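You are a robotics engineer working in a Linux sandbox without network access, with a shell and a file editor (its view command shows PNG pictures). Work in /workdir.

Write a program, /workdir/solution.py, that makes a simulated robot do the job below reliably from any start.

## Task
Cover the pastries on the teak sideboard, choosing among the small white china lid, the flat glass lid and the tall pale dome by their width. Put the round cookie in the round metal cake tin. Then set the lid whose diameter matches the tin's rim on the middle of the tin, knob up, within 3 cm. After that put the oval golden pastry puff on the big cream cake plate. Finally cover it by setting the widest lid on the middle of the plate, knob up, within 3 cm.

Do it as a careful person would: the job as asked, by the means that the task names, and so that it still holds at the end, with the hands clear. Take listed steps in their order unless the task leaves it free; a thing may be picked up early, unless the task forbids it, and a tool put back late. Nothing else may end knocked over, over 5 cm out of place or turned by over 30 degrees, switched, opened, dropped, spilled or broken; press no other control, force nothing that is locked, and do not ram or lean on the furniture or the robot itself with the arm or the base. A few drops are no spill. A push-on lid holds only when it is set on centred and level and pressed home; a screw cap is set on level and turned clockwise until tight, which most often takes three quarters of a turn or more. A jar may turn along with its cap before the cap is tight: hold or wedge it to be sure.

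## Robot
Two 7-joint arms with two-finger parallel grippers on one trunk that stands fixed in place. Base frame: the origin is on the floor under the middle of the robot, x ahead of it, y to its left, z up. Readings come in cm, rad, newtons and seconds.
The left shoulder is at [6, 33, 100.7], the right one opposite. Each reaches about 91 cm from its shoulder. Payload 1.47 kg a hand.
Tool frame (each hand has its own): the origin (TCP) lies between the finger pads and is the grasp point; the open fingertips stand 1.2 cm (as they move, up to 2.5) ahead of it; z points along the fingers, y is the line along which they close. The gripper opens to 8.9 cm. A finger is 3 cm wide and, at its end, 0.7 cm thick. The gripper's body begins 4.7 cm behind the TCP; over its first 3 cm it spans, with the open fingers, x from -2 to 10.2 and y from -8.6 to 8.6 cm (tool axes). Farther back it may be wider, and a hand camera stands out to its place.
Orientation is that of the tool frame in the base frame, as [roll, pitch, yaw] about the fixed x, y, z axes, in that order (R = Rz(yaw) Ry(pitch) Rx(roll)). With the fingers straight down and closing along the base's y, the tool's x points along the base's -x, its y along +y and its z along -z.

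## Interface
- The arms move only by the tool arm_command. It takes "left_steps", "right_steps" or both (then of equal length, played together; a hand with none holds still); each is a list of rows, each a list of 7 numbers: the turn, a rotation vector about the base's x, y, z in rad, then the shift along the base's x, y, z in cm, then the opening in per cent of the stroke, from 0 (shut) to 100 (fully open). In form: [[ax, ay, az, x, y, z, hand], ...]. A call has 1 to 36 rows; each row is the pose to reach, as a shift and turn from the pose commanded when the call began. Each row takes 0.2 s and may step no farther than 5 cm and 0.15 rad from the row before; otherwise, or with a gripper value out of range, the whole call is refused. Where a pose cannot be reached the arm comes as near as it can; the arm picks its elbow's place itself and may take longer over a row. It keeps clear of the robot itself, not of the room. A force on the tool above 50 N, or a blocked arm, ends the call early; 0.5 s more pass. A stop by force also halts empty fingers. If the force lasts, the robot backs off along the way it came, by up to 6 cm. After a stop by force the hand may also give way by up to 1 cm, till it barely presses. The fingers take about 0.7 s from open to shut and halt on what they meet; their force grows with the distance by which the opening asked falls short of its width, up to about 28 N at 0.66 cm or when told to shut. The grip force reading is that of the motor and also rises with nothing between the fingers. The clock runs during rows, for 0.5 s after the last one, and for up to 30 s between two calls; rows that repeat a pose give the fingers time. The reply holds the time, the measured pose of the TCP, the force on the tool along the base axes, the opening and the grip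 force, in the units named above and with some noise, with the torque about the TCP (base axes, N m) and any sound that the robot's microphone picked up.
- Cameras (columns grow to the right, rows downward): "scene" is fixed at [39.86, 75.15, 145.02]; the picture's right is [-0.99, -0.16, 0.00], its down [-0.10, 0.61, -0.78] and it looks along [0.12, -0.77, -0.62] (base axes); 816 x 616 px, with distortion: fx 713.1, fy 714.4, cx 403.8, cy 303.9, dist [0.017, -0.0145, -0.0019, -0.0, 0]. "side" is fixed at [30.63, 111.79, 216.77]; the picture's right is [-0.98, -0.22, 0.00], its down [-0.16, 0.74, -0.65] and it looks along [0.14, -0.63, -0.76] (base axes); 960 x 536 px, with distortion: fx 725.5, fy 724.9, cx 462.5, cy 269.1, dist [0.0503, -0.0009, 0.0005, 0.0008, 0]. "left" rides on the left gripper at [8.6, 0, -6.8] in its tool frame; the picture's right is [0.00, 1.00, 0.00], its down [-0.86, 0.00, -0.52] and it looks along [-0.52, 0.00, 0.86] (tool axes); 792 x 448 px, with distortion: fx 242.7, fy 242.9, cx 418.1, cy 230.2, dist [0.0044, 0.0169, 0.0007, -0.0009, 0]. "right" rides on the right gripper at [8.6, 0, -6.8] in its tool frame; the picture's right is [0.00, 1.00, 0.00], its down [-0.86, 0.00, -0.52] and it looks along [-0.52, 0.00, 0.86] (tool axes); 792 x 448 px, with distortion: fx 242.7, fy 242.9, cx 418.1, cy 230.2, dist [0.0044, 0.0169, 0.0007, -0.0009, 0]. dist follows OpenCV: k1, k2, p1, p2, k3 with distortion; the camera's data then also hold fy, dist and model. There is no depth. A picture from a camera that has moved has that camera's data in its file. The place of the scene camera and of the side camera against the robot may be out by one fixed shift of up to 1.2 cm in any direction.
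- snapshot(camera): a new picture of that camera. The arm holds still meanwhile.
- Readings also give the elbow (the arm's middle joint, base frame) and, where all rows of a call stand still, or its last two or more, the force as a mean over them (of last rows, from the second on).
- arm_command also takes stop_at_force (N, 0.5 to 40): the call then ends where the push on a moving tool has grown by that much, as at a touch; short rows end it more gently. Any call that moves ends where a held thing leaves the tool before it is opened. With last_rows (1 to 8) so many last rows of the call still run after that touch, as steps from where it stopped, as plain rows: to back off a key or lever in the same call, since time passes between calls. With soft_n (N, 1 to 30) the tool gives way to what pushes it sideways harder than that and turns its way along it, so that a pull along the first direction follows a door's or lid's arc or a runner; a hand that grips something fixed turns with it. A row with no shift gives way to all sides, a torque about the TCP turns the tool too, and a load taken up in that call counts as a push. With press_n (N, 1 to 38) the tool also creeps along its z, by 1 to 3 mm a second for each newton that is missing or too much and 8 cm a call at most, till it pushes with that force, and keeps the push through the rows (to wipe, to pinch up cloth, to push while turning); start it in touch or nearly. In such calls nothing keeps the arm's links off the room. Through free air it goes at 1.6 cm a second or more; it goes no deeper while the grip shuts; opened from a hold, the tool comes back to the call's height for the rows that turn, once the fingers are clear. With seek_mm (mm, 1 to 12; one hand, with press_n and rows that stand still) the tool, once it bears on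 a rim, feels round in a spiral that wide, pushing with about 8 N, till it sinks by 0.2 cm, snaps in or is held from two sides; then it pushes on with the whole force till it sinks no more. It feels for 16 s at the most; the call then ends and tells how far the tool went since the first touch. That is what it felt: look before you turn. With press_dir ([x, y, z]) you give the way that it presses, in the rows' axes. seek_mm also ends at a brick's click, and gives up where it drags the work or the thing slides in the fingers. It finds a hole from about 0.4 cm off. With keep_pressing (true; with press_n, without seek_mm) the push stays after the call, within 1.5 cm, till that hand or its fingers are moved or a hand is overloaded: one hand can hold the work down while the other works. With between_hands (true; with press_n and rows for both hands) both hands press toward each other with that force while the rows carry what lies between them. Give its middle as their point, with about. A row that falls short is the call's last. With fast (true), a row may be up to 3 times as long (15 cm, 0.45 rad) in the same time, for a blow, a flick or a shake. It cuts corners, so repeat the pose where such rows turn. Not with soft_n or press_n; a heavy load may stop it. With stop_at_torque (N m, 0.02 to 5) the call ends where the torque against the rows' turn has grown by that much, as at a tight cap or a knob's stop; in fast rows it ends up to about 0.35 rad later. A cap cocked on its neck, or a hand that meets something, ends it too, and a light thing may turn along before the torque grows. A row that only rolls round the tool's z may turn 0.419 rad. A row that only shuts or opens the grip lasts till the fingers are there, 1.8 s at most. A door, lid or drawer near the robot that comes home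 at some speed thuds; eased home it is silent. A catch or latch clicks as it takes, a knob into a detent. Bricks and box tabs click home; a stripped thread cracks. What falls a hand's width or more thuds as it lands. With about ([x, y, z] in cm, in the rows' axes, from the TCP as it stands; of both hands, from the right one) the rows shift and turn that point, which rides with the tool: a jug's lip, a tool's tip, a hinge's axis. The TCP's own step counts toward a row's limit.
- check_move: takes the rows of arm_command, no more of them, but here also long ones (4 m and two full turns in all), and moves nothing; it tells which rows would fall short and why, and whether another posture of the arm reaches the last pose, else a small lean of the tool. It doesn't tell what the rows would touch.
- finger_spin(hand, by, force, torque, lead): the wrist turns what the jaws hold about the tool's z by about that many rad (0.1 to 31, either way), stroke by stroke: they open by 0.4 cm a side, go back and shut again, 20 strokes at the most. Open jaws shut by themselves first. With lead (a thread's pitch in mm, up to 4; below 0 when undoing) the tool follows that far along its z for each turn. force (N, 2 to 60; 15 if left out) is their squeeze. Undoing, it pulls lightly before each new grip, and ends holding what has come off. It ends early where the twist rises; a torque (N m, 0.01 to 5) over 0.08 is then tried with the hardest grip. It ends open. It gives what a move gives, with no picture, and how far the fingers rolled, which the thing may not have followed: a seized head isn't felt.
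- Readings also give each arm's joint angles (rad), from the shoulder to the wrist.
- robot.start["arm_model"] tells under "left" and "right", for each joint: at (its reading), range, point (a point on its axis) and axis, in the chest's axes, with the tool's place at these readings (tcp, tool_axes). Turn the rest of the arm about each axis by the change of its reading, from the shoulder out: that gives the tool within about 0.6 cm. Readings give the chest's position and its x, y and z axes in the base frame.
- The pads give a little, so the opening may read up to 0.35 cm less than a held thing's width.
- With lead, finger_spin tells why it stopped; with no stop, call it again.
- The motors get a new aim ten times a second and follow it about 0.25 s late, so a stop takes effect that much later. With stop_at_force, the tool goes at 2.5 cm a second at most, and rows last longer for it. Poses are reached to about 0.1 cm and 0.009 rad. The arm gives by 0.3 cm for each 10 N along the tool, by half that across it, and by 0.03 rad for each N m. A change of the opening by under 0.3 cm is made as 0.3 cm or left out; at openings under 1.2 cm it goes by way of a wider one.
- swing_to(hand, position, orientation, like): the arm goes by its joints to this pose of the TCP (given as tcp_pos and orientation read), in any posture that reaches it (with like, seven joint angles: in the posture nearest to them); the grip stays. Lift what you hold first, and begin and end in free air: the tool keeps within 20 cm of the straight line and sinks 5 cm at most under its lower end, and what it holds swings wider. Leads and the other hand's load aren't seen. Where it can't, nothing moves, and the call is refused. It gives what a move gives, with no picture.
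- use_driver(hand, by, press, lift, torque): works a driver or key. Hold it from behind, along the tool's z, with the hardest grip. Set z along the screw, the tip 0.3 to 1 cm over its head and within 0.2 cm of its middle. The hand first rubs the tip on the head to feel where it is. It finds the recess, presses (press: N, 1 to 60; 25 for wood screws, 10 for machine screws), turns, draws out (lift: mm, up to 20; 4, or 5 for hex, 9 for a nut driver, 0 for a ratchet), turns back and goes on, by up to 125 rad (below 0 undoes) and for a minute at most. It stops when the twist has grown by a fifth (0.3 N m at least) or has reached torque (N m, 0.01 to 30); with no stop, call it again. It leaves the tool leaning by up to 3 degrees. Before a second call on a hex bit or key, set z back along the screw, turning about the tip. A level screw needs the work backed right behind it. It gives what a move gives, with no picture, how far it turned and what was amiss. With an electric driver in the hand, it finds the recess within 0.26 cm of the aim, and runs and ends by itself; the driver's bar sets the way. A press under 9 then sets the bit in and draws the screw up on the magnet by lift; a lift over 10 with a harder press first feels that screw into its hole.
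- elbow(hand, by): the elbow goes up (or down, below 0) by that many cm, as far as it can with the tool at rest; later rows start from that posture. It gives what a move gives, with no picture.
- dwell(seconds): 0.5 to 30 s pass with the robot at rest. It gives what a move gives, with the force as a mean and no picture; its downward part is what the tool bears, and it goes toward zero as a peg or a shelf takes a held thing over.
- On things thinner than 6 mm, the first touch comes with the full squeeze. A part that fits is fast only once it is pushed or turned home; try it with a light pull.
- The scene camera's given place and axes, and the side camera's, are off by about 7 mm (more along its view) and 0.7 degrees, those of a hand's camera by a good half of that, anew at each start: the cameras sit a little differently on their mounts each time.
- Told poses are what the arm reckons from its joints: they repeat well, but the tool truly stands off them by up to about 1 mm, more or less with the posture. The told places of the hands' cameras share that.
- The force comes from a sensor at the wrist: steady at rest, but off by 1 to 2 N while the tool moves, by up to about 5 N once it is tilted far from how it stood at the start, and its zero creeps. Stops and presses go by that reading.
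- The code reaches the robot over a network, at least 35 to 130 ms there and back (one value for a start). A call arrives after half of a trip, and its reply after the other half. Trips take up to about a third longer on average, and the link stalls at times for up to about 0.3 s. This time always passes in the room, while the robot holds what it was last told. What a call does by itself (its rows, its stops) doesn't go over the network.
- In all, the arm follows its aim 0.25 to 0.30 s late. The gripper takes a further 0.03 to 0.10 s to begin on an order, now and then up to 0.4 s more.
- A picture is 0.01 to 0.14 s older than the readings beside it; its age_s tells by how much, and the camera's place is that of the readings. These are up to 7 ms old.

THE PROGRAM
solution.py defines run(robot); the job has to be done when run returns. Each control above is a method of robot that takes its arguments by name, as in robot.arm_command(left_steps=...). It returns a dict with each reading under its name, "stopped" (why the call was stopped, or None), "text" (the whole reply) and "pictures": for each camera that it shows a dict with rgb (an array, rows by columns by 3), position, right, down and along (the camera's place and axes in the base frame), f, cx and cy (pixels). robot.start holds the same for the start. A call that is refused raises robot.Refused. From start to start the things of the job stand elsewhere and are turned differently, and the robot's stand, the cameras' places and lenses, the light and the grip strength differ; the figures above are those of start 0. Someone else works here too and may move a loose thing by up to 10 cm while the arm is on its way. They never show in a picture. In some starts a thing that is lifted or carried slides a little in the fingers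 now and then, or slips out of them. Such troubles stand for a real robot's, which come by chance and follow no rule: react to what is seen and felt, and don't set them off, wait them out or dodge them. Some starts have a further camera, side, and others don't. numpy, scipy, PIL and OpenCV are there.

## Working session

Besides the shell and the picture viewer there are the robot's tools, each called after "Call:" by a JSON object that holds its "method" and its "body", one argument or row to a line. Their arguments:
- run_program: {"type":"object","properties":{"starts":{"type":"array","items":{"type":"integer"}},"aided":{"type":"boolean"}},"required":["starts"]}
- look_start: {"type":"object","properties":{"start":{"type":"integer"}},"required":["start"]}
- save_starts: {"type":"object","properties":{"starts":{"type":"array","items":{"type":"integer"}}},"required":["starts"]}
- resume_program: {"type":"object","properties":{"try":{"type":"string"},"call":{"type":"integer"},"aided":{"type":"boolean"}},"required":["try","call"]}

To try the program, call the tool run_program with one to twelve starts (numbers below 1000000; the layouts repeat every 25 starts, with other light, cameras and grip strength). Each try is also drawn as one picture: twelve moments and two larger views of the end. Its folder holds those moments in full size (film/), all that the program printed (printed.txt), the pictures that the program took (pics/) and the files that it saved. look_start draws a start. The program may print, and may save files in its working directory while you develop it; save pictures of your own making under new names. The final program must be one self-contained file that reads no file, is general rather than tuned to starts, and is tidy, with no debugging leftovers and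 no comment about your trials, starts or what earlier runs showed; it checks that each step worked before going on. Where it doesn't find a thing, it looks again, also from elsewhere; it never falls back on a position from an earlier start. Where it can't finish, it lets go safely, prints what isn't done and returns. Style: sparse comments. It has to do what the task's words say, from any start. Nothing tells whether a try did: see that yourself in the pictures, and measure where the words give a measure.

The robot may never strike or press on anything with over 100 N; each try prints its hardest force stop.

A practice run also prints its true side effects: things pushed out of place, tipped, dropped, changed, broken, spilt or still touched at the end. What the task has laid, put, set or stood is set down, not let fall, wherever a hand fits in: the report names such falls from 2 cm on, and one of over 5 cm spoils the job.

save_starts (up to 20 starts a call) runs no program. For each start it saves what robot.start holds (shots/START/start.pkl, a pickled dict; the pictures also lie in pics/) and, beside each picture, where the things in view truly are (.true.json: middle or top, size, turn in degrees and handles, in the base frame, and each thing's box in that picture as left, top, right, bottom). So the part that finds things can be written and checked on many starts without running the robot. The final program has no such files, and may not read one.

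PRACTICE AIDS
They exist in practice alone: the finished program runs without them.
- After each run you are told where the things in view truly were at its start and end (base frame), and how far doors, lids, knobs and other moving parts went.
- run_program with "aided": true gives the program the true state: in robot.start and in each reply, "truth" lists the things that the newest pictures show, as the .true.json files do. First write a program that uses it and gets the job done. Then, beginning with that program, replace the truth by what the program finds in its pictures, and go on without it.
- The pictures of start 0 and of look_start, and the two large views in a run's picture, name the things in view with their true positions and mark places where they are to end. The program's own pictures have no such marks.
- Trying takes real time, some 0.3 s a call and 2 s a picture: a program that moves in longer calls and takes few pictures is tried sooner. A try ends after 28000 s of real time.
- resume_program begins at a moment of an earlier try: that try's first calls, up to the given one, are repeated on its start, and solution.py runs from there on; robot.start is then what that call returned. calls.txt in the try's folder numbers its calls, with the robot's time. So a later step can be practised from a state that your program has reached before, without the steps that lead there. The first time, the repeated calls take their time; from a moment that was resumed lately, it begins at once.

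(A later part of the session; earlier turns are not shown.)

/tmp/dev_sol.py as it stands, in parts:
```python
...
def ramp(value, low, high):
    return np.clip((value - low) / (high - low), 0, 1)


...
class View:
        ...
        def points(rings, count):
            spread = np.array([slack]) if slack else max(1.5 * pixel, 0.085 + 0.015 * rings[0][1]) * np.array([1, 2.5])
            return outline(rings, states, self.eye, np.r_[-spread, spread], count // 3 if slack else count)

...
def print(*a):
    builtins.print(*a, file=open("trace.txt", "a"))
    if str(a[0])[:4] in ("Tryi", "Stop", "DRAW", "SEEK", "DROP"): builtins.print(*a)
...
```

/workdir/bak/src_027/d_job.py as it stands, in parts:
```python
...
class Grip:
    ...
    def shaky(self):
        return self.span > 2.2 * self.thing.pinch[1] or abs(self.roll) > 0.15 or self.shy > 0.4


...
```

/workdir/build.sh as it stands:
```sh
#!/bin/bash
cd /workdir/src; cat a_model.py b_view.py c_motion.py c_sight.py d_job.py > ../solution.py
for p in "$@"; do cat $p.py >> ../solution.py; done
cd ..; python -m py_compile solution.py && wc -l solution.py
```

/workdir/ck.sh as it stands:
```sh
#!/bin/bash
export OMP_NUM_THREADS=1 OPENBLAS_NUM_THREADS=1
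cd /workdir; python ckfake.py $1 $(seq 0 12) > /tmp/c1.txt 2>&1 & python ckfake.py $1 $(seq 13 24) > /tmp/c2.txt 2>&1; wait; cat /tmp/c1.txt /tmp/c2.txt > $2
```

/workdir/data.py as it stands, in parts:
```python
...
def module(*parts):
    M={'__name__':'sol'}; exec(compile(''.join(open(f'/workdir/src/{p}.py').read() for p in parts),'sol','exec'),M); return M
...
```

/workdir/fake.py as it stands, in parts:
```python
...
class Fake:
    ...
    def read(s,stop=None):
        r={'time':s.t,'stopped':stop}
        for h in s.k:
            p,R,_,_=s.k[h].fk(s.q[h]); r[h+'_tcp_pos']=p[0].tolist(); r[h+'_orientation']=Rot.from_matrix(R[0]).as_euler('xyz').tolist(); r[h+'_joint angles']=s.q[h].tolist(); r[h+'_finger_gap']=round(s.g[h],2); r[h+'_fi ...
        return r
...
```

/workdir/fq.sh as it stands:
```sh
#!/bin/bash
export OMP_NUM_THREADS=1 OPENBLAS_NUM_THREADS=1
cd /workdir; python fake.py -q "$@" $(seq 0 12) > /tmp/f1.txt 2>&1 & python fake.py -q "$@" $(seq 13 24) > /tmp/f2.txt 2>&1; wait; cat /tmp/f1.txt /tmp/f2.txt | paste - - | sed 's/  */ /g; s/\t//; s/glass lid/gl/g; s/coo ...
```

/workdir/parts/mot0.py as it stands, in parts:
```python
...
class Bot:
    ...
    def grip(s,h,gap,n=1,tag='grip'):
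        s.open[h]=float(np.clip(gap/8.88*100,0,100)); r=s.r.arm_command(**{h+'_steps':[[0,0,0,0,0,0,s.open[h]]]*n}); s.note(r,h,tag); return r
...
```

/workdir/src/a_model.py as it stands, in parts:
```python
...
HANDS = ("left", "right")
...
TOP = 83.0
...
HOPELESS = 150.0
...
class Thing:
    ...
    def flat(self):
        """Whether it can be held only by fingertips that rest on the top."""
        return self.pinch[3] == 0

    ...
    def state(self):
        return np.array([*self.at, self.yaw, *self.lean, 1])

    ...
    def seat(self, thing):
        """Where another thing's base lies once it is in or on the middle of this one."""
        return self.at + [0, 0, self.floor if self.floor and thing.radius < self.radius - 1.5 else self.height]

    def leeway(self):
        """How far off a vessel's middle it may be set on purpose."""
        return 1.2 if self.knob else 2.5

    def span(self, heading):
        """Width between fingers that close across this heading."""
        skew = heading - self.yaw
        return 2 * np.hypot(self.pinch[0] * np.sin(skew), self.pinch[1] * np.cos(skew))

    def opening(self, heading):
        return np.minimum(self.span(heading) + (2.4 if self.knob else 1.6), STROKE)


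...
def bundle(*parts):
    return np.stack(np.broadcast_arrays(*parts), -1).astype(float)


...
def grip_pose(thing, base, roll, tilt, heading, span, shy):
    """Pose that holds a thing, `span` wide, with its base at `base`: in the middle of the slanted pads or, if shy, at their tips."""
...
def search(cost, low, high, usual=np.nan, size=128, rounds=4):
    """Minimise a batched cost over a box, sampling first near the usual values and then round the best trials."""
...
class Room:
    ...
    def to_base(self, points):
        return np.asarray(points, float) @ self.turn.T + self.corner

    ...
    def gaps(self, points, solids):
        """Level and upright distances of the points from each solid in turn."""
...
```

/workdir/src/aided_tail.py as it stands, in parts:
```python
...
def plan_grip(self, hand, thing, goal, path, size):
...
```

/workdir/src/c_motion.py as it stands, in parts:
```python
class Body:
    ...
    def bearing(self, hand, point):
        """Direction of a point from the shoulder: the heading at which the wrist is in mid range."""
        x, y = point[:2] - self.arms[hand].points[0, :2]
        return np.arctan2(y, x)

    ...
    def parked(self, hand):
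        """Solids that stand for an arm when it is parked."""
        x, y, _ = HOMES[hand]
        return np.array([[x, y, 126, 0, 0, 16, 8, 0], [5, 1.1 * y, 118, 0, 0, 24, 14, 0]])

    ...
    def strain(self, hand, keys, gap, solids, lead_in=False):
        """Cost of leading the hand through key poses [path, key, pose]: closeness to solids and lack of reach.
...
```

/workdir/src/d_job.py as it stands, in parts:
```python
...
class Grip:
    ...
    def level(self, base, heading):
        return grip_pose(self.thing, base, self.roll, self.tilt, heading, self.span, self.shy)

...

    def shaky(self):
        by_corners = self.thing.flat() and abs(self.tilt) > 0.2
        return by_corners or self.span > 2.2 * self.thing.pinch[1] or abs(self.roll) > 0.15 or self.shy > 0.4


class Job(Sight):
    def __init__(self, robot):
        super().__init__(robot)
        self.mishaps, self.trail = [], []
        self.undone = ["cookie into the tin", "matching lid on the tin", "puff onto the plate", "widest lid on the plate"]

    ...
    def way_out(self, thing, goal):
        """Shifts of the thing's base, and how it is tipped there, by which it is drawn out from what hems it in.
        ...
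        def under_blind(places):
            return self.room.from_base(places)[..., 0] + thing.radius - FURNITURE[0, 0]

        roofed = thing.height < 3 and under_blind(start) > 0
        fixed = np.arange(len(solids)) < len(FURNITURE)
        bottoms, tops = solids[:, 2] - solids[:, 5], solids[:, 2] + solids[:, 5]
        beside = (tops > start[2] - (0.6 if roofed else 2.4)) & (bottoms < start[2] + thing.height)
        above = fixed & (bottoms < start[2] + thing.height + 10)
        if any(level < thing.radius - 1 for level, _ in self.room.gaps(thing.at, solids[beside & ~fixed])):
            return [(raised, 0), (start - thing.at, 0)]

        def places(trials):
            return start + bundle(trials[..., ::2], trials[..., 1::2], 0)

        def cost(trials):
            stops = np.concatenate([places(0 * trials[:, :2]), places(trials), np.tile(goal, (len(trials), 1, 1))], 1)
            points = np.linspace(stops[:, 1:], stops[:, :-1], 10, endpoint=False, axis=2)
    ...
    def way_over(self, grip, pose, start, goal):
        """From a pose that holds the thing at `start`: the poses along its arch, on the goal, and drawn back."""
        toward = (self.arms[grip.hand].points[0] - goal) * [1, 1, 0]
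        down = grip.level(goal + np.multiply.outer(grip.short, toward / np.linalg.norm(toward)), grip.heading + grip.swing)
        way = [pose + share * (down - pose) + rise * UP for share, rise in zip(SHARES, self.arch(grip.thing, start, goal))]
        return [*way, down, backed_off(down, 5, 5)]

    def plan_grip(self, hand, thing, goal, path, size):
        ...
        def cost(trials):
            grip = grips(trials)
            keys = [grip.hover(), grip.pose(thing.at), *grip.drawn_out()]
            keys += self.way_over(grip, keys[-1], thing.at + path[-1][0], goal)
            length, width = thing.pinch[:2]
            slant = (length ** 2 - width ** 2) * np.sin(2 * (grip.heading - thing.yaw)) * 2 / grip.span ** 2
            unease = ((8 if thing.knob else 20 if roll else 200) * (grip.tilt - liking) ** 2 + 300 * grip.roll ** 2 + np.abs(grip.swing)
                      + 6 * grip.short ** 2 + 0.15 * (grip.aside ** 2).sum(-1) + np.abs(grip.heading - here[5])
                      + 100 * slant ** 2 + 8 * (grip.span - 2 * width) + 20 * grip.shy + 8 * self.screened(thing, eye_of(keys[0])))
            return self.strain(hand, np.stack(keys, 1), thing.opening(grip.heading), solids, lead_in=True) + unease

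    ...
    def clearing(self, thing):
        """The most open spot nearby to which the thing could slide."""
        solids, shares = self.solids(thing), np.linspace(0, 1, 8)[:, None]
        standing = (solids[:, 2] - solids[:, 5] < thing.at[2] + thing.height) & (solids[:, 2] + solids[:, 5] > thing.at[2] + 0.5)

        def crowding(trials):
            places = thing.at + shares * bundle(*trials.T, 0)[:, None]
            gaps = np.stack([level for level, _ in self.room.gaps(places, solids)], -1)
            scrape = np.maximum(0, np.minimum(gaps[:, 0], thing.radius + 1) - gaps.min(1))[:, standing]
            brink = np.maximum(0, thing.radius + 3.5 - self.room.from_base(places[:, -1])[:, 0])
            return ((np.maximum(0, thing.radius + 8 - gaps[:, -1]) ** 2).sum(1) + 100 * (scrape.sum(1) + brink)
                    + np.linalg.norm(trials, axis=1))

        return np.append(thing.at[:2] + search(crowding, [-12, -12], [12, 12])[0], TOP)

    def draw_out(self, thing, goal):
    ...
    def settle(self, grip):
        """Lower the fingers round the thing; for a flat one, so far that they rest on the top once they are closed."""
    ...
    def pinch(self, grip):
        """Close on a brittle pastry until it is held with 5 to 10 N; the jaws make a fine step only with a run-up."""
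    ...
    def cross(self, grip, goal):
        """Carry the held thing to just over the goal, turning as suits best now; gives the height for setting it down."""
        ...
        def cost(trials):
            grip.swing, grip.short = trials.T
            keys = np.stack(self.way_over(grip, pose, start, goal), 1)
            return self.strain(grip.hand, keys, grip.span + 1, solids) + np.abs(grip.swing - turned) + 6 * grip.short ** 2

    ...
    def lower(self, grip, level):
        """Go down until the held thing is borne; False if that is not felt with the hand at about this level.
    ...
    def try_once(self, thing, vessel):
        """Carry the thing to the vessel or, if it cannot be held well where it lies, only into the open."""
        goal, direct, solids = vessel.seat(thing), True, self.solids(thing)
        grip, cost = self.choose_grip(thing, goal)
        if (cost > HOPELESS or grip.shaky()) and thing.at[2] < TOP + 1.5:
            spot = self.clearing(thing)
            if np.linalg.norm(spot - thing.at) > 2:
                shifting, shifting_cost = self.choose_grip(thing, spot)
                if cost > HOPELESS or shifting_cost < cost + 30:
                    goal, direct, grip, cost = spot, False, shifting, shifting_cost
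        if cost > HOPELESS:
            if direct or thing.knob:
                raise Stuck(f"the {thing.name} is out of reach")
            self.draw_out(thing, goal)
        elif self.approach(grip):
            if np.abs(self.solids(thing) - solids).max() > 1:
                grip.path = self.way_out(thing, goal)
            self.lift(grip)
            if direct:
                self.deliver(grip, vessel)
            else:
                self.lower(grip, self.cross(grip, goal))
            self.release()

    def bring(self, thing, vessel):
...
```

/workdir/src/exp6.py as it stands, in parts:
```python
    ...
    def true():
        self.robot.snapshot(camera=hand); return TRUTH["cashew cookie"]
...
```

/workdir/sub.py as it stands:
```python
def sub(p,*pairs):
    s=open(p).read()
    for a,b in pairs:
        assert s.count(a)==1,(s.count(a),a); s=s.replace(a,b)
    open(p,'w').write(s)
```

```bash
cd /workdir; python - <<'EOF'
from sub import sub
sub('src/d_job.py',
("""        by_corners = self.thing.flat() and abs(self.tilt) > 0.2
        return by_corners or self.span > 2.2 * self.thing.pinch[1] or abs(self.roll) > 0.15 or self.shy > 0.4
""","""        return self.cornered() > 0.5 or self.span > 2.2 * self.thing.pinch[1] or abs(self.roll) > 0.15 or self.shy > 0.4
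"""),
("""    def shaky(self):
""","""    def cornered(self):
        \"\"\"From 0 to 1: how far only the corners of slanted pads bear on a flat thing.\"\"\"
        return self.thing.flat() * ramp(np.abs(self.tilt), 0.11, 0.19)

    def shortfall(self):
        return 10 * (self.short / self.thing.leeway()) ** 2

    def shaky(self):
"""),
("""            unease = ((8 if thing.knob else 20 if roll else 200) * (grip.tilt - liking) ** 2 + 300 * grip.roll ** 2 + np.abs(grip.swing)
                      + 6 * grip.short ** 2 + 0.15 * (grip.aside ** 2).sum(-1) + np.abs(grip.heading - here[5])
""","""            unease = ((8 if thing.knob else 20 if roll else 150) * (grip.tilt - liking) ** 2 + 30 * grip.cornered() + 300 * grip.roll ** 2
                      + np.abs(grip.swing) + grip.shortfall() + 0.15 * (grip.aside ** 2).sum(-1) + np.abs(grip.heading - here[5])
"""),
("np.abs(grip.swing - turned) + 6 * grip.short ** 2","np.abs(grip.swing - turned) + grip.shortfall()"),
('''        """The most open spot nearby to which the thing could slide."""''','''        """The most open spot nearby to which the thing could slide; for a flat one, where a hand can stand upright."""'''),
("""        def crowding(trials):
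            places = thing.at + shares * bundle(*trials.T, 0)[:, None]
""","""        def crowding(trials):
            places = thing.at + shares * bundle(*trials.T[:2], 0)[:, None]
"""),
("""            return ((np.maximum(0, thing.radius + 8 - gaps[:, -1]) ** 2).sum(1) + 100 * (scrape.sum(1) + brink)
                    + np.linalg.norm(trials, axis=1))

        return np.append(thing.at[:2] + search(crowding, [-12, -12], [12, 12])[0], TOP)
""","""            cost = (np.maximum(0, thing.radius + 8 - gaps[:, -1]) ** 2).sum(1) + 100 * (scrape.sum(1) + brink)
            if thing.flat():
                upright = grip_pose(thing, places[:, -1], 0, 0.1, trials[:, 2], thing.span(0), 0)[:, None]
                cost += 2 * np.min([self.strain(hand, upright, thing.opening(0), solids, lead_in=True) for hand in HANDS], 0, initial=40)
            return cost + np.linalg.norm(trials[:, :2], axis=1)

        return np.append(thing.at[:2] + search(crowding, [-12, -12, -2.5], [12, 12, 2.5], size=192)[0][:2], TOP)
"""))
EOF
time ./ck.sh n,1,2,3,100 /tmp/after.txt; grep -c . /tmp/after.txt; grep -E "SLANT|STUCK|Error" /tmp/after.txt
```

```text
125
1 100 tin to [12.8 25.6] slide slide l17@[12  9] short0.0 SLANT | furn 0.8 thing -0.3 dome Trying again: the cookie is out of reach;
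9 3 cookie to [6.9 9.3] l-19@[7 9] short1.2 SLANT | furn 0.0 thing 0.0 puff 
9 100 tin to [10.5 25.7] l6@[ 4 13] l7@[ 4 12] l6@[ 5 12] l-15@[ 5 12] short1.0 SLANT | furn 0.0 thing 0.2 puff 
10 None r26@[ 6 15] short0.0 SLANT | furn 2.9 thing 1.0 tin 
10 1 cookie to [ 9.1 18.6] r22@[ 9 19] r23@[ 6 17] short0.0 SLANT | furn 2.1 thing 1.1 tin 
10 2 cookie to [ 6.9 20.2] r22@[ 7 20] r22@[ 6 17] short0.0 SLANT | furn 2.3 thing 1.1 tin 
10 3 cookie to [12.1 16. ] r-29@[12 16] r-26@[ 6 17] short0.6 SLANT | furn 3.4 thing -0.1 dome 
10 100 tin to [ 8.1 29.3] r28@[ 6 15] short0.0 SLANT | furn 3.7 thing 0.5 tin 
12 100 tin to [ 8.5 25.7] slide slide l21@[13 10] short0.0 SLANT | furn 3.2 thing -0.1 tin Trying again: the cookie is out of reach;
19 None l17@[10 17] l16@[ 6 19] short0.0 SLANT | furn 5.7 thing 0.5 tin 
19 1 cookie to [14.2 13.3] l29@[14 13] l14@[ 6 19] short0.0 SLANT | furn 3.0 thing 0.4 dome 
19 2 cookie to [ 3.8 17.7] l6@[ 4 18] l6@[ 4 20] l6@[ 4 20] l6@[ 4 20] l6@[ 4 20] l6@[ 4 20] l6@[ 4 20] l6@[ 4 20] l7@[ 4 20] l15@[ 4 19] short0.0 SLANT | furn 3.3 thing 0.6 tin 
19 3 cookie to [ 5.7 11.5] l16@[ 6 12] l14@[ 6 19] short0.0 SLANT | furn 3.1 thing 0.8 tin 
real	5m42.038s
user	9m37.907s
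sys	0m3.844s
```

```bash
cd /workdir; OMP_NUM_THREADS=1 python - <<'EOF'
from fake import *
n=19
M=module('a_model','b_view','c_motion','c_sight','d_job'); r=Fake(n,M); j=M['Job'](r); r.job=j; j.room=r.room
for t in j.things: t.settle(r.true[t.name].state())
ck=j.things[0]; tin=j.things[2]
print('reach',j.arms['left'].reach)
for h in ('left','right'):
  for tilt in (0,.06,.11,.15,.2,.26):
    row=[]
    for short in (0,1.5,2.5,3.5,4.5):
        goal=tin.seat(ck); to=(j.arms[h].points[0]-goal)*[1,1,0]; goal=goal+short*to/np.linalg.norm(to)
        solids=np.r_[j.solids(ck),j.parked(M['other'](h))]; easy=j.bearing(h,goal)
        res=[]
        for up in (0,7.3):
            def cost(tr):
                p=M['grip_pose'](ck,goal,0,tilt,tr[:,0],4.9,0)
                return j.strain(h,np.stack([p+up*M['UP']],1),5.9,solids,True)
            res.append(M['search'](cost,[easy-1.5],[easy+1.5],size=32)[1])
        row.append('%4d/%-4d'%tuple(res))
    print(h,tilt,*row)
EOF
```

```text
reach 64.88496760365103
left 0   27/264    20/10     26/0      34/0     137/3   
left 0.06   17/14     19/0      25/0      33/0     123/2   
left 0.11   16/2      19/0      23/0      31/0      96/1   
left 0.15   16/0      19/0      24/0      32/0     105/0   
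left 0.2   16/0      20/0      25/0      34/0     127/0   
left 0.26   16/0      21/0      28/0      45/0     162/0   
right 0   25/650    20/9      26/0      35/0     138/3   
right 0.06   17/12     19/0      25/0      33/0     123/2   
right 0.11   16/1      19/0      23/0      31/0      96/0   
right 0.15   16/0      19/0      24/0      32/0     105/0   
right 0.2   16/0      20/0      25/0      34/0     127/0   
right 0.26   16/0      21/0      28/0      45/0     162/0   
```

```bash
cd /workdir; OMP_NUM_THREADS=1 python - <<'EOF'
from fake import *
n=19
M=module('a_model','b_view','c_motion','c_sight','d_job'); M['time']=time; exec(open('/workdir/src/aided_tail.py').read(),M); r=Fake(n,M); j=M['Job'](r); r.job=j; j.room=r.room
for t in j.things: t.settle(r.true[t.name].state())
ck=j.things[0]; tin=j.things[2]
for u,v in ((6,19),(5,19),(4.5,20)):
    ck.at=j.room.to_base([u,v,83]); goal=tin.seat(ck); path=j.way_out(ck,goal); print('at',u,v,np.array([p[0] for p in path]).round(1).tolist())
    for h in ('left','right'):
        for size in (96,400): j.plan_grip(h,ck,goal,path,size)
EOF
```

```text
at 6 19 [[0.0, 0.0, 1.0], [1.5, -1.6, 2.6], [1.4, -1.9, 2.6], [1.4, -1.9, 2.6]]
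PLAN cookie left cost 56.8 hd -89 tilt 15 roll 0 swing 74 shy 0.0 short 0.7 aside [1.9  0.11] span 4.9 skew 21 V [ 1.5 -1.6  1.4 -1.9] H [-0.  5.  6.  6.  6.  6.  7.  7.  7.  7.] cpu 0.49
PLAN    binds s9:0.7@17/b5 miss 0.05 @ 0 of 20
PLAN cookie left cost 54.4 hd -90 tilt 15 roll 0 swing 61 shy 0.0 short 0.2 aside [-0.67 -0.65] span 4.9 skew 20 V [ 1.5 -1.6  1.4 -1.9] H [-0.  5.  6.  6.  6.  6.  7.  7.  7.  7.] cpu 1.49
PLAN    binds s9:0.8@2/b5 miss 0.02 @ 8 of 20
PLAN cookie right cost 61.1 hd -99 tilt 17 roll 0 swing 73 shy 0.0 short 0.0 aside [-0.58  0.13] span 4.9 skew 11 V [ 1.5 -1.6  1.4 -1.9] H [-0.  5.  6.  6.  6.  6.  7.  7.  7.  7.] cpu 0.48
PLAN    binds s9:0.9@17/b5 miss 0.02 @ 8 of 20
PLAN cookie right cost 48.0 hd 91 tilt -8 roll 0 swing 75 shy 0.0 short 0.6 aside [1.13 2.58] span 4.9 skew 21 V [ 1.5 -1.6  1.4 -1.9] H [-0.  5.  6.  6.  6.  6.  7.  7.  7.  7.] cpu 1.43
PLAN    binds s2:0.1@5/b30 s9:0.5@17/b5 miss 0.03 @ 15 of 20
at 5 19 [[0.0, 0.0, 1.0], [2.5, -2.1, 2.6], [2.6, -2.2, 2.6], [2.6, -2.2, 2.6]]
PLAN cookie left cost 57.8 hd -86 tilt 15 roll 0 swing 73 shy 0.0 short 0.9 aside [-0.48 -0.94] span 4.9 skew 24 V [ 2.5 -2.1  2.6 -2.2] H [-0.  5.  6.  6.  6.  6.  7.  7.  7.  7.] cpu 0.45
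PLAN    binds s9:0.5@17/b5 miss 0.02 @ 3 of 20
PLAN cookie left cost 55.8 hd -87 tilt 15 roll 0 swing 55 shy 0.0 short 0.0 aside [-0.32  0.24] span 4.9 skew 23 V [ 2.5 -2.1  2.6 -2.2] H [-0.  5.  6.  6.  6.  6.  7.  7.  7.  7.] cpu 1.50
PLAN    binds s9:0.7@2/b5 miss 0.02 @ 8 of 20
PLAN cookie right cost 64.3 hd -93 tilt 18 roll 0 swing 55 shy 0.0 short 0.3 aside [ 0.71 -1.53] span 4.9 skew 17 V [ 2.5 -2.1  2.6 -2.2] H [-0.  5.  6.  6.  6.  6.  7.  7.  7.  7.] cpu 0.50
PLAN    binds s9:0.6@17/b15 miss 0.04 @ 19 of 20
PLAN cookie right cost 51.2 hd 97 tilt -8 roll 0 swing 94 shy 0.0 short 0.5 aside [ 2.74 -1.13] span 4.9 skew 27 V [ 2.5 -2.1  2.6 -2.2] H [-0.  5.  6.  6.  6.  6.  7.  7.  7.  7.] cpu 1.48
PLAN    binds s2:0.0@5/b29 s9:0.7@17/b5 miss 0.03 @ 19 of 20
at 4.5 20 [[0.0, 0.0, 1.0], [3.0, -2.8, 2.6], [3.2, -3.1, 2.6], [3.2, -3.1, 2.6]]
PLAN cookie left cost 58.1 hd -176 tilt -15 roll 0 swing -2 shy 0.0 short 0.5 aside [-1.34  0.58] span 4.9 skew -66 V [ 3.  -2.8  3.2 -3.1] H [-0.  5.  6.  6.  6.  6.  7.  7.  7.  7.] cpu 0.54
PLAN    binds s9:0.3@17/b20 miss 0.04 @ 13 of 20
PLAN cookie left cost 58.2 hd 8 tilt 15 roll 0 swing -41 shy 0.0 short 0.0 aside [-0.76 -0.31] span 4.9 skew -62 V [ 3.  -2.8  3.2 -3.1] H [-0.  5.  6.  6.  6.  6.  7.  7.  7.  7.] cpu 2.08
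PLAN    binds s9:0.7@3/b0 miss 0.03 @ 5 of 20
PLAN cookie right cost 64.8 hd -97 tilt 15 roll 0 swing 96 shy 0.0 short 0.3 aside [ 2.14 -0.62] span 4.9 skew 13 V [ 3.  -2.8  3.2 -3.1] H [-0.  5.  6.  6.  6.  6.  7.  7.  7.  7.] cpu 0.54
PLAN    binds s9:0.7@17/b15 miss 0.02 @ 8 of 20
PLAN cookie right cost 55.1 hd 91 tilt -9 roll 0 swing 90 shy 0.0 short 0.4 aside [ 0.95 -1.25] span 4.9 skew 21 V [ 3.  -2.8  3.2 -3.1] H [-0.  5.  6.  6.  6.  6.  7.  7.  7.  7.] cpu 1.63
PLAN    binds s2:0.0@5/b30 s9:0.5@2/b20 miss 0.03 @ 19 of 20
```

```bash
cd /workdir; python - <<'EOF'
from sub import sub
sub('src/d_job.py',
("        if any(level < thing.radius - 1 for level","        if thing.flat() or any(level < thing.radius - 1 for level"),
("""        toward = (self.arms[grip.hand].points[0] - goal) * [1, 1, 0]
        down = grip.level(goal + np.multiply.outer(grip.short, toward / np.linalg.norm(toward)), grip.heading + grip.swing)
""","""        toward = (self.arms[grip.hand].points[0] - goal) * [1, 1, 0]
        short = np.multiply.outer(grip.short * (goal[2] > TOP), toward / np.linalg.norm(toward))
        down = grip.level(goal + short, grip.heading + grip.swing)
"""),
("        self.mishaps, self.trail = [], []\n","        self.mishaps, self.trail, self.shifted = [], [], []\n"),
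("        if (cost > HOPELESS or grip.shaky()) and thing.at[2] < TOP + 1.5:","        if (cost > HOPELESS or grip.shaky() and self.shifted.count(thing) < 2) and thing.at[2] < TOP + 1.5:"),
("""                self.lower(grip, self.cross(grip, goal))
""","""                self.lower(grip, self.cross(grip, goal))
                self.shifted.append(thing)
"""))
EOF
time ./ck.sh n,1,2,3,100 /tmp/after.txt; grep -c . /tmp/after.txt; grep -E "SLANT|STUCK|Error" /tmp/after.txt; echo; grep -E "^(1|12|15|19) " /tmp/after.txt
```

```text
125
1 100 tin to [12.8 25.6] slide slide l17@[12  9] short0.0 SLANT | furn 0.8 thing -0.3 dome Trying again: the cookie is out of reach;
10 None r27@[ 6 15] short0.0 SLANT | furn 3.0 thing 1.0 tin 
10 1 cookie to [ 9.1 18.6] r23@[ 9 19] r23@[ 6 17] short0.0 SLANT | furn 2.6 thing 1.1 tin 
10 2 cookie to [ 6.9 20.2] r23@[ 7 20] r22@[ 6 17] short0.0 SLANT | furn 2.8 thing 1.1 tin 
10 3 cookie to [12.1 16. ] r-29@[12 16] r-26@[ 6 17] short0.0 SLANT | furn 3.6 thing -0.1 dome 
10 100 tin to [ 8.1 29.3] r27@[ 6 15] short0.0 SLANT | furn 3.2 thing 0.2 tin 
12 100 tin to [ 8.5 25.7] r-28@[10 14] short0.4 SLANT | furn 2.8 thing -0.3 puff 

1 None l-6@[11 14] short0.0 | furn 0.8 thing 0.9 tin 
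1 1 cookie to [ 5.4 19.6] l2@[ 5 20] short0.0 | furn 0.8 thing 1.2 tin 
1 2 cookie to [10.4  7.7] l-15@[10  8] l-7@[12 12] short0.2 | furn 0.8 thing 0.7 dome 
1 3 cookie to [ 8.7 19.5] l4@[ 9 20] short0.0 | furn 0.8 thing 1.2 tin 
1 100 tin to [12.8 25.6] slide slide l17@[12  9] short0.0 SLANT | furn 0.8 thing -0.3 dome Trying again: the cookie is out of reach;
12 None l-14@[10 14] l-1@[ 6 18] short0.0 | furn 3.0 thing 1.0 tin 
12 1 cookie to [11.9  6.6] l-26@[12  7] l4@[ 9 19] short0.0 | furn 1.7 thing 0.0 tin 
12 2 cookie to [12.6  7. ] l-26@[13  7] l2@[ 8 18] short0.0 | furn 1.9 thing 0.3 dome 
12 3 cookie to [15.1 17.2] r-6@[15 17] short0.0 | furn -0.5 thing -0.1 dome 
12 100 tin to [ 8.5 25.7] r-28@[10 14] short0.4 SLANT | furn 2.8 thing -0.3 puff 
15 None l-8@[11 16] short0.6 | furn 7.1 thing 0.7 tin 
15 1 cookie to [ 6.1 18.6] l-1@[ 6 19] short0.0 | furn 6.5 thing 1.2 tin 
15 2 cookie to [ 5.2 21.6] l-1@[ 5 22] short0.0 | furn 6.7 thing 1.2 tin 
15 3 cookie to [13.4 10.4] l-20@[13 10] l1@[ 6 18] short0.0 | furn 0.1 thing 0.6 dome 
15 100 tin to [ 7.9 31.5] l-7@[11 16] short0.0 | furn 6.8 thing 0.6 tin 
19 None l18@[10 17] l6@[ 6 19] short0.0 | furn 4.8 thing 0.3 tin 
19 1 cookie to [14.2 13.3] l28@[14 13] l-6@[ 6 18] short0.0 | furn 4.7 thing 0.1 dome 
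19 2 cookie to [ 3.8 17.7] l6@[ 4 18] short0.6 | furn 3.9 thing 1.2 tin 
19 3 cookie to [ 5.7 11.5] l16@[ 6 12] l-6@[ 6 18] short0.0 | furn 3.2 thing 0.6 tin 
19 100 tin to [ 7.8 35.6] l17@[10 17] l6@[ 6 18] short0.0 | furn 7.2 thing 1.2 tin 
real	4m46.593s
user	7m40.100s
sys	0m3.964s
```

```bash
cd /workdir; python - <<'EOF'
import re,numpy as np
def rd(f): return {tuple(l.split()[:2]):(float(re.search(r'furn (\S+)',l)[1]),float(re.search(r'thing (\S+)',l)[1]),l.strip()) for l in open(f)}
a,b=rd('/tmp/before.txt'),rd('/tmp/after.txt')
for d in (a,b):
    v=np.array([x[:2] for x in d.values()]); print('furn <0.5',(v[:,0]<.5).sum(),'<1.5',(v[:,0]<1.5).sum(),'thing <0.3',(v[:,1]<.3).sum(),'<0.6',(v[:,1]<.6).sum())
for k in a:
    if b[k][0]<min(1.2,a[k][0]-.3) or b[k][1]<min(.4,a[k][1]-.2): print('B',a[k][2]); print('A',b[k][2])
EOF
```

```text
furn <0.5 22 <1.5 37 thing <0.3 22 <0.6 36
furn <0.5 23 <1.5 40 thing <0.3 19 <0.6 29
B 2 1 cookie to [16.2 19. ] l-12@[16 19] l-2@[ 6 17] short0.0 | furn 5.0 thing -0.1 tin
A 2 1 cookie to [16.2 19. ] r-6@[16 19] short0.0 | furn 0.8 thing -0.1 dome
B 2 2 cookie to [15.  18.8] l-12@[15 19] l-2@[ 6 17] short0.0 | furn 5.3 thing -0.0 dome
A 2 2 cookie to [15.  18.8] r-6@[15 19] short0.0 | furn 0.7 thing 0.2 tin
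B 5 2 cookie to [3.9 8.5] l14@[4 9] l-1@[ 6 17] short0.0 | furn 1.9 thing 1.2 tin
A 5 2 cookie to [3.9 8.5] l8@[4 9] short0.0 | furn 0.0 thing 1.2 tin
B 9 2 cookie to [4.3 6.4] l-16@[4 6] l4@[ 6 18] short0.0 | furn 0.0 thing 0.5 tin
A 9 2 cookie to [4.3 6.4] l-18@[4 6] l4@[ 6 18] short0.0 | furn 0.0 thing 0.2 tin
B 12 1 cookie to [11.9  6.6] l-25@[12  7] l-9@[11 15] short0.1 SLANT | furn 1.7 thing 0.6 tin
A 12 1 cookie to [11.9  6.6] l-26@[12  7] l4@[ 9 19] short0.0 | furn 1.7 thing 0.0 tin
B 12 3 cookie to [15.1 17.2] r-9@[15 17] r5@[10 16] short0.0 | furn -0.0 thing -0.1 tin
A 12 3 cookie to [15.1 17.2] r-6@[15 17] short0.0 | furn -0.5 thing -0.1 dome
B 15 3 cookie to [13.4 10.4] l23@[13 10] l-2@[ 6 18] short0.0 | furn 2.3 thing 0.1 dome
A 15 3 cookie to [13.4 10.4] l-20@[13 10] l1@[ 6 18] short0.0 | furn 0.1 thing 0.6 dome
B 16 2 cookie to [13.4  9.5] l-13@[13  9] l0@[ 6 17] short0.0 | furn 1.5 thing 0.6 dome
A 16 2 cookie to [13.4  9.5] l-20@[13  9] l1@[ 6 17] short0.0 | furn 1.6 thing 0.1 dome
B 19 None l17@[10 17] l15@[ 6 16] short0.0 SLANT | furn 4.3 thing 0.7 tin
A 19 None l18@[10 17] l6@[ 6 19] short0.0 | furn 4.8 thing 0.3 tin
```

```bash
cd /workdir; python - <<'EOF'
from sub import sub
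sub('src/d_job.py',
('''    def cornered(self):
        """From 0 to 1: how far only the corners of slanted pads bear on a flat thing."""
        return self.thing.flat() * ramp(np.abs(self.tilt), 0.11, 0.19)

''',''),
("return self.cornered() > 0.5 or self.span","return self.span"),
("""            unease = ((8 if thing.knob else 20 if roll else 150) * (grip.tilt - liking) ** 2 + 30 * grip.cornered() + 300 * grip.roll ** 2
""","""            by_corners = (thing.flat() and goal[2] > TOP) * ramp(np.abs(grip.tilt), 0.11, 0.19)
            unease = ((8 if thing.knob else 20 if roll else 150) * (grip.tilt - liking) ** 2 + 30 * by_corners + 300 * grip.roll ** 2
"""),
("        if (cost > HOPELESS or grip.shaky() and self.shifted.count(thing) < 2) and thing.at[2] < TOP + 1.5:",
"""        awkward = (grip.shaky() or thing.flat() and cost > 40) and self.shifted.count(thing) < 2
        if (awkward or cost > HOPELESS) and thing.at[2] < TOP + 1.5:"""))
EOF
cat > ckcmp.py <<'EOF'
import re,numpy as np
def rd(f): return {tuple(l.split()[:2]):(float(re.search(r'furn (\S+)',l)[1]),float(re.search(r'thing (\S+)',l)[1]),l.strip()) for l in open(f)}
a,b=rd('/tmp/before.txt'),rd('/tmp/after.txt')
for d in (a,b):
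    v=np.array([x[:2] for x in d.values()]); print('furn <0.5',(v[:,0]<.5).sum(),'<1.5',(v[:,0]<1.5).sum(),'thing <0.3',(v[:,1]<.3).sum(),'<0.6',(v[:,1]<.6).sum(),'lifts',sum(x[2].count('@') for x in d.values()))
for k in a:
    if b[k][0]<min(1.2,a[k][0]-.3) or b[k][1]<min(.4,a[k][1]-.2): print('B',a[k][2]); print('A',b[k][2])
EOF
time ./ck.sh n,1,2,3,100 /tmp/after.txt; grep -c . /tmp/after.txt; grep -E "SLANT|STUCK|Error" /tmp/after.txt; echo; python ckcmp.py; grep None /tmp/after.txt
```

```text
125
1 100 tin to [12.8 25.6] slide slide l17@[12  9] short0.0 SLANT | furn 0.8 thing -0.3 dome Trying again: the cookie is out of reach;
10 None r27@[ 6 15] short0.0 SLANT | furn 3.0 thing 1.0 tin 
10 1 cookie to [ 9.1 18.6] r23@[ 9 19] r23@[ 6 17] short0.0 SLANT | furn 2.6 thing 1.1 tin 
10 2 cookie to [ 6.9 20.2] r23@[ 7 20] r22@[ 6 17] short0.0 SLANT | furn 2.8 thing 1.1 tin 
10 3 cookie to [12.1 16. ] r-29@[12 16] r-26@[ 6 17] short0.0 SLANT | furn 3.6 thing -0.1 dome 
10 100 tin to [ 8.1 29.3] r27@[ 6 15] short0.0 SLANT | furn 3.2 thing 0.2 tin 
12 100 tin to [ 8.5 25.7] r-28@[10 14] short0.4 SLANT | furn 2.8 thing -0.3 puff 

furn <0.5 22 <1.5 37 thing <0.3 22 <0.6 36 lifts 146
furn <0.5 21 <1.5 38 thing <0.3 21 <0.6 31 lifts 154
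B 9 2 cookie to [4.3 6.4] l-16@[4 6] l4@[ 6 18] short0.0 | furn 0.0 thing 0.5 tin
A 9 2 cookie to [4.3 6.4] l-18@[4 6] l4@[ 6 18] short0.0 | furn 0.0 thing 0.2 tin
B 12 1 cookie to [11.9  6.6] l-25@[12  7] l-9@[11 15] short0.1 SLANT | furn 1.7 thing 0.6 tin
A 12 1 cookie to [11.9  6.6] l-26@[12  7] l4@[ 9 19] short0.0 | furn 1.7 thing 0.0 tin
B 15 3 cookie to [13.4 10.4] l23@[13 10] l-2@[ 6 18] short0.0 | furn 2.3 thing 0.1 dome
A 15 3 cookie to [13.4 10.4] l22@[13 10] l-1@[ 6 18] short0.0 | furn 0.5 thing 0.0 dome
B 15 100 tin to [ 7.9 31.5] l11@[11 16] short0.0 SLANT | furn 6.7 thing 0.8 dome
A 15 100 tin to [ 7.9 31.5] l-9@[11 16] l-2@[ 6 17] short0.0 | furn 5.5 thing 0.2 tin
B 16 2 cookie to [13.4  9.5] l-13@[13  9] l0@[ 6 17] short0.0 | furn 1.5 thing 0.6 dome
A 16 2 cookie to [13.4  9.5] l-25@[13  9] l-1@[ 6 17] short0.0 | furn 0.8 thing 0.5 dome
B 19 None l17@[10 17] l15@[ 6 16] short0.0 SLANT | furn 4.3 thing 0.7 tin
A 19 None l18@[10 17] l6@[ 6 19] short0.0 | furn 4.8 thing 0.3 tin
0 None l2@[ 8 17] short0.0 | furn 3.9 thing 1.2 tin 
1 None l-6@[11 14] short0.0 | furn 0.8 thing 0.9 tin 
2 None l-6@[ 9 17] short0.0 | furn 7.0 thing 0.8 tin 
3 None l1@[ 6 18] short0.0 | furn 3.0 thing 1.2 tin 
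4 None l2@[10 16] short0.0 | furn -0.4 thing 1.2 tin 
5 None l1@[ 8 16] short0.0 | furn 3.8 thing 1.2 tin 
6 None l-2@[11 16] short0.0 | furn 4.8 thing 0.9 tin 
7 None l1@[ 5 14] short0.0 | furn 1.1 thing 1.2 tin 
8 None l1@[ 7 17] short0.0 | furn 3.9 thing 1.2 tin 
9 None l2@[ 4 13] short0.0 | furn 0.0 thing 1.2 tin 
10 None r27@[ 6 15] short0.0 SLANT | furn 3.0 thing 1.0 tin 
11 None l-6@[12 17] short0.0 | furn 2.4 thing 0.6 tin 
12 None l-14@[10 14] l1@[ 6 18] short0.0 | furn 2.9 thing 1.0 tin 
13 None l2@[10 15] short0.0 | furn 3.3 thing 1.2 tin 
14 None l1@[ 4 17] short0.0 | furn -0.1 thing 1.2 tin 
15 None l-9@[11 16] l1@[ 6 19] short0.0 | furn 6.2 thing 0.7 tin 
16 None l-3@[12 17] short0.0 | furn 3.4 thing 0.7 tin 
17 None l1@[ 5 18] short0.0 | furn 4.3 thing 1.2 tin 
18 None l1@[ 7 17] short0.0 | furn 5.0 thing 1.2 tin 
19 None l18@[10 17] l6@[ 6 19] short0.0 | furn 4.8 thing 0.3 tin 
20 None l2@[11 17] short0.0 | furn 3.2 thing 1.0 dome 
21 None l-2@[12 16] short0.0 | furn 1.3 thing 0.7 dome 
22 None l2@[ 5 16] short0.0 | furn 3.5 thing 1.2 tin 
23 None l-0@[ 4 14] short0.0 | furn -0.6 thing 1.2 tin 
24 None l2@[11 17] short0.0 | furn 4.4 thing 1.2 tin 
real	5m6.152s
user	8m13.536s
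sys	0m2.821s
```

```bash
cd /workdir; ./build.sh; time ./fq.sh | cut -c1-230
```

```text
1190 solution.py
== 0 t=109 cpu=5 furn 1.2 0 b0 gl t41 thing 1.2 tin arm 14.1 brink 4.8 puff roof 0.5 over 1.9 gl plate side 1.7 dome tin ck l10 | gl l13 | puff l13 | dome l2 |
== 1 t=117 cpu=5 furn 0.8 2 b5 - t0 thing 0.9 tin arm 9.9 brink 4.3 puff roof 0.5 over 1.9 gl plate side 1.7 dome tin ck l24 | gl l15 | puff l22 | dome l0 |
== 2 t=132 cpu=11 furn 0.9 0 b10 gl t44 thing 0.8 tin arm 13.2 brink 6.9 puff roof 0.5 over 1.9 gl plate side 1.7 dome tin ck l19 | gl l66 | puff l38! | CLEAR puff 7 | puff l36! | puff l9 | dome l2 |
== 3 t=110 cpu=4 furn 1.3 0 b0 gl t42 held thing 1.2 tin arm 12.7 brink 4.2 puff roof 0.5 over 1.9 gl plate side 1.7 dome tin ck l10 | gl l13 | puff l23 | dome l2 |
== 4 t=110 cpu=5 furn -0.4 2 b8 - t0 thing 1.2 tin arm 12.1 brink 10.0 puff roof 0.5 over 1.9 gl plate side 1.8 dome tin ck l16 | gl l13 | puff l19 | dome l1 |
== 5 t=128 cpu=8 furn 1.3 0 b0 gl t44 held thing 1.2 tin arm 12.1 brink 6.9 puff roof 0.5 over 1.9 gl plate side 1.8 dome tin ck l12 | gl l13 | puff l45! | CLEAR puff 7 | puff l45! | puff l10 | dome l1 |
== 6 t=112 cpu=4 furn 1.2 0 b0 gl t45 thing 0.9 tin arm 13.5 brink 5.1 puff roof 0.5 over 1.9 gl plate side 1.8 dome tin ck l17 | gl l14 | puff l13 | dome l0 |
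== 7 t=134 cpu=6 furn 1.1 3 b5 - t0 thing 1.2 tin arm 5.6 brink 4.7 ck roof 0.5 over 1.9 gl plate side 1.7 dome tin ck l11 | gl l13 | puff l29! | CLEAR puff 6 | puff l28! | puff l9 | dome l2 |
== 8 t=136 cpu=8 furn 1.2 0 b0 gl t42 thing 1.2 tin arm 11.5 brink 4.7 puff roof 0.5 over 1.9 gl plate side 1.8 dome tin ck l10 | gl l13 | puff l40! | CLEAR puff 8 | puff l40! | puff l13 | dome l1 |
== 9 t=108 cpu=4 furn 0.0 3 b5 - t0 thing 0.7 dome arm 6.9 brink 3.5 ck roof 0.5 over 1.9 gl plate side 1.7 dome tin ck l12 | gl l12 | puff l23 | dome l0 |
== 10 t=143 cpu=18 furn 0.2 0 b20 gl t43 thing 0.7 dome arm -2.1 brink 5.5 ck roof 0.5 over 2.0 gl plate side 1.7 dome tin ck r81 | CLEAR ck 1 | gl r29 | puff r84! | CLEAR puff 8 | puff l105! | puff r32 | dome r1 |
== 11 t=137 cpu=7 furn 0.5 0 b0 gl t46 thing 0.6 tin arm 17.4 brink 6.9 puff roof 0.5 over 1.9 gl plate side 1.7 dome tin ck l29 | gl l16 | puff l36! | CLEAR puff 7 | puff l38! | puff l12 | dome l1 |
== 12 t=136 cpu=9 furn 1.2 0 b0 gl t72 held thing 1.0 tin arm 9.1 brink 3.8 puff roof 0.5 over 1.9 gl plate side 1.7 dome tin ck l62 | CLEAR ck 6 | ck l32 | ck l9 | gl l14 | puff l10 | dome l1 |
== 13 t=108 cpu=5 furn 1.0 0 b20 gl t44 held thing 1.2 tin arm 9.2 brink 6.1 puff roof 0.5 over 1.9 gl plate side 1.7 dome tin ck l17 | gl l13 | puff l14 | dome l0 |
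== 14 t=112 cpu=5 furn -0.1 2 b5 - t0 thing 1.2 tin arm 12.9 brink 4.1 ck roof 0.5 over 1.9 gl plate side 1.7 dome tin ck l11 | gl l13 | puff l14 | dome l2 |
== 15 t=133 cpu=8 furn 1.4 0 b0 gl t70 held thing 0.7 tin arm 7.0 brink 5.0 puff roof 0.5 over 1.9 gl plate side 1.7 dome tin ck l47 | CLEAR ck 5 | ck l35 | ck l9 | gl l13 | puff l19 | dome l2 |
== 16 t=113 cpu=4 furn 1.2 0 b0 gl t45 thing 0.7 tin arm 11.9 brink 5.5 puff roof 0.5 over 1.9 gl plate side 1.7 dome tin ck l23 | gl l14 | puff l15 | dome l2 |
== 17 t=131 cpu=6 furn 1.2 0 b0 gl t41 thing 1.2 tin arm 10.2 brink 4.2 puff roof 0.5 over 1.9 gl plate side 1.8 dome tin ck l10 | gl l13 | puff l34! | CLEAR puff 7 | puff l34! | puff l10 | dome l2 |
== 18 t=129 cpu=7 furn 1.2 0 b0 gl t41 thing 1.2 tin arm 8.7 brink 7.0 puff roof 0.5 over 1.9 gl plate side 1.7 dome tin ck l10 | gl l13 | puff l25! | CLEAR puff 7 | puff l41! | puff l8 | dome l2 |
== 19 t=138 cpu=10 furn 0.1 0 b0 gl t64 thing 0.3 tin arm 23.5 brink 5.9 ck roof 0.5 over 2.0 gl plate side 1.7 dome tin ck l65 | CLEAR ck 5 | ck l33 | ck l27 | gl l37 | puff l21 | dome r7 |
== 20 t=109 cpu=4 furn 1.3 0 b0 gl t45 held thing 1.0 dome arm 8.5 brink 6.4 puff roof 0.5 over 1.9 gl plate side 1.7 dome tin ck l22 | gl l13 | puff l13 | dome l2 |
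== 21 t=112 cpu=5 furn 0.3 1 b15 puff t67 thing 0.7 dome arm 5.2 brink 9.7 puff roof 0.5 over 1.9 gl plate side 1.7 dome tin ck l25 | gl l14 | puff l32 | dome l0 |
== 22 t=127 cpu=8 furn 1.2 0 b0 gl t40 thing 0.0 dome arm 9.9 brink 4.6 ck roof 0.5 over 1.9 gl plate side 1.8 dome tin ck l10 | gl l12 | puff l41! | CLEAR puff 9 | puff l44! | puff l6 | dome l2 |
== 23 t=129 cpu=8 furn -0.6 2 b9 - t0 thing 0.5 dome arm 12.0 brink 3.9 ck roof 0.5 over 1.9 gl plate side 1.7 dome tin ck l10 | gl l12 | puff l57! | CLEAR puff 9 | puff l57! | puff l7 | dome l2 |
== 24 t=109 cpu=4 furn 1.3 0 b0 gl t43 held thing 1.2 tin arm 11.4 brink 8.1 puff roof 0.5 over 1.9 gl plate side 1.7 dome tin ck l20 | gl l13 | puff l9 | dome l1 |
real	1m36.196s
user	2m49.948s
sys	0m1.105s
```

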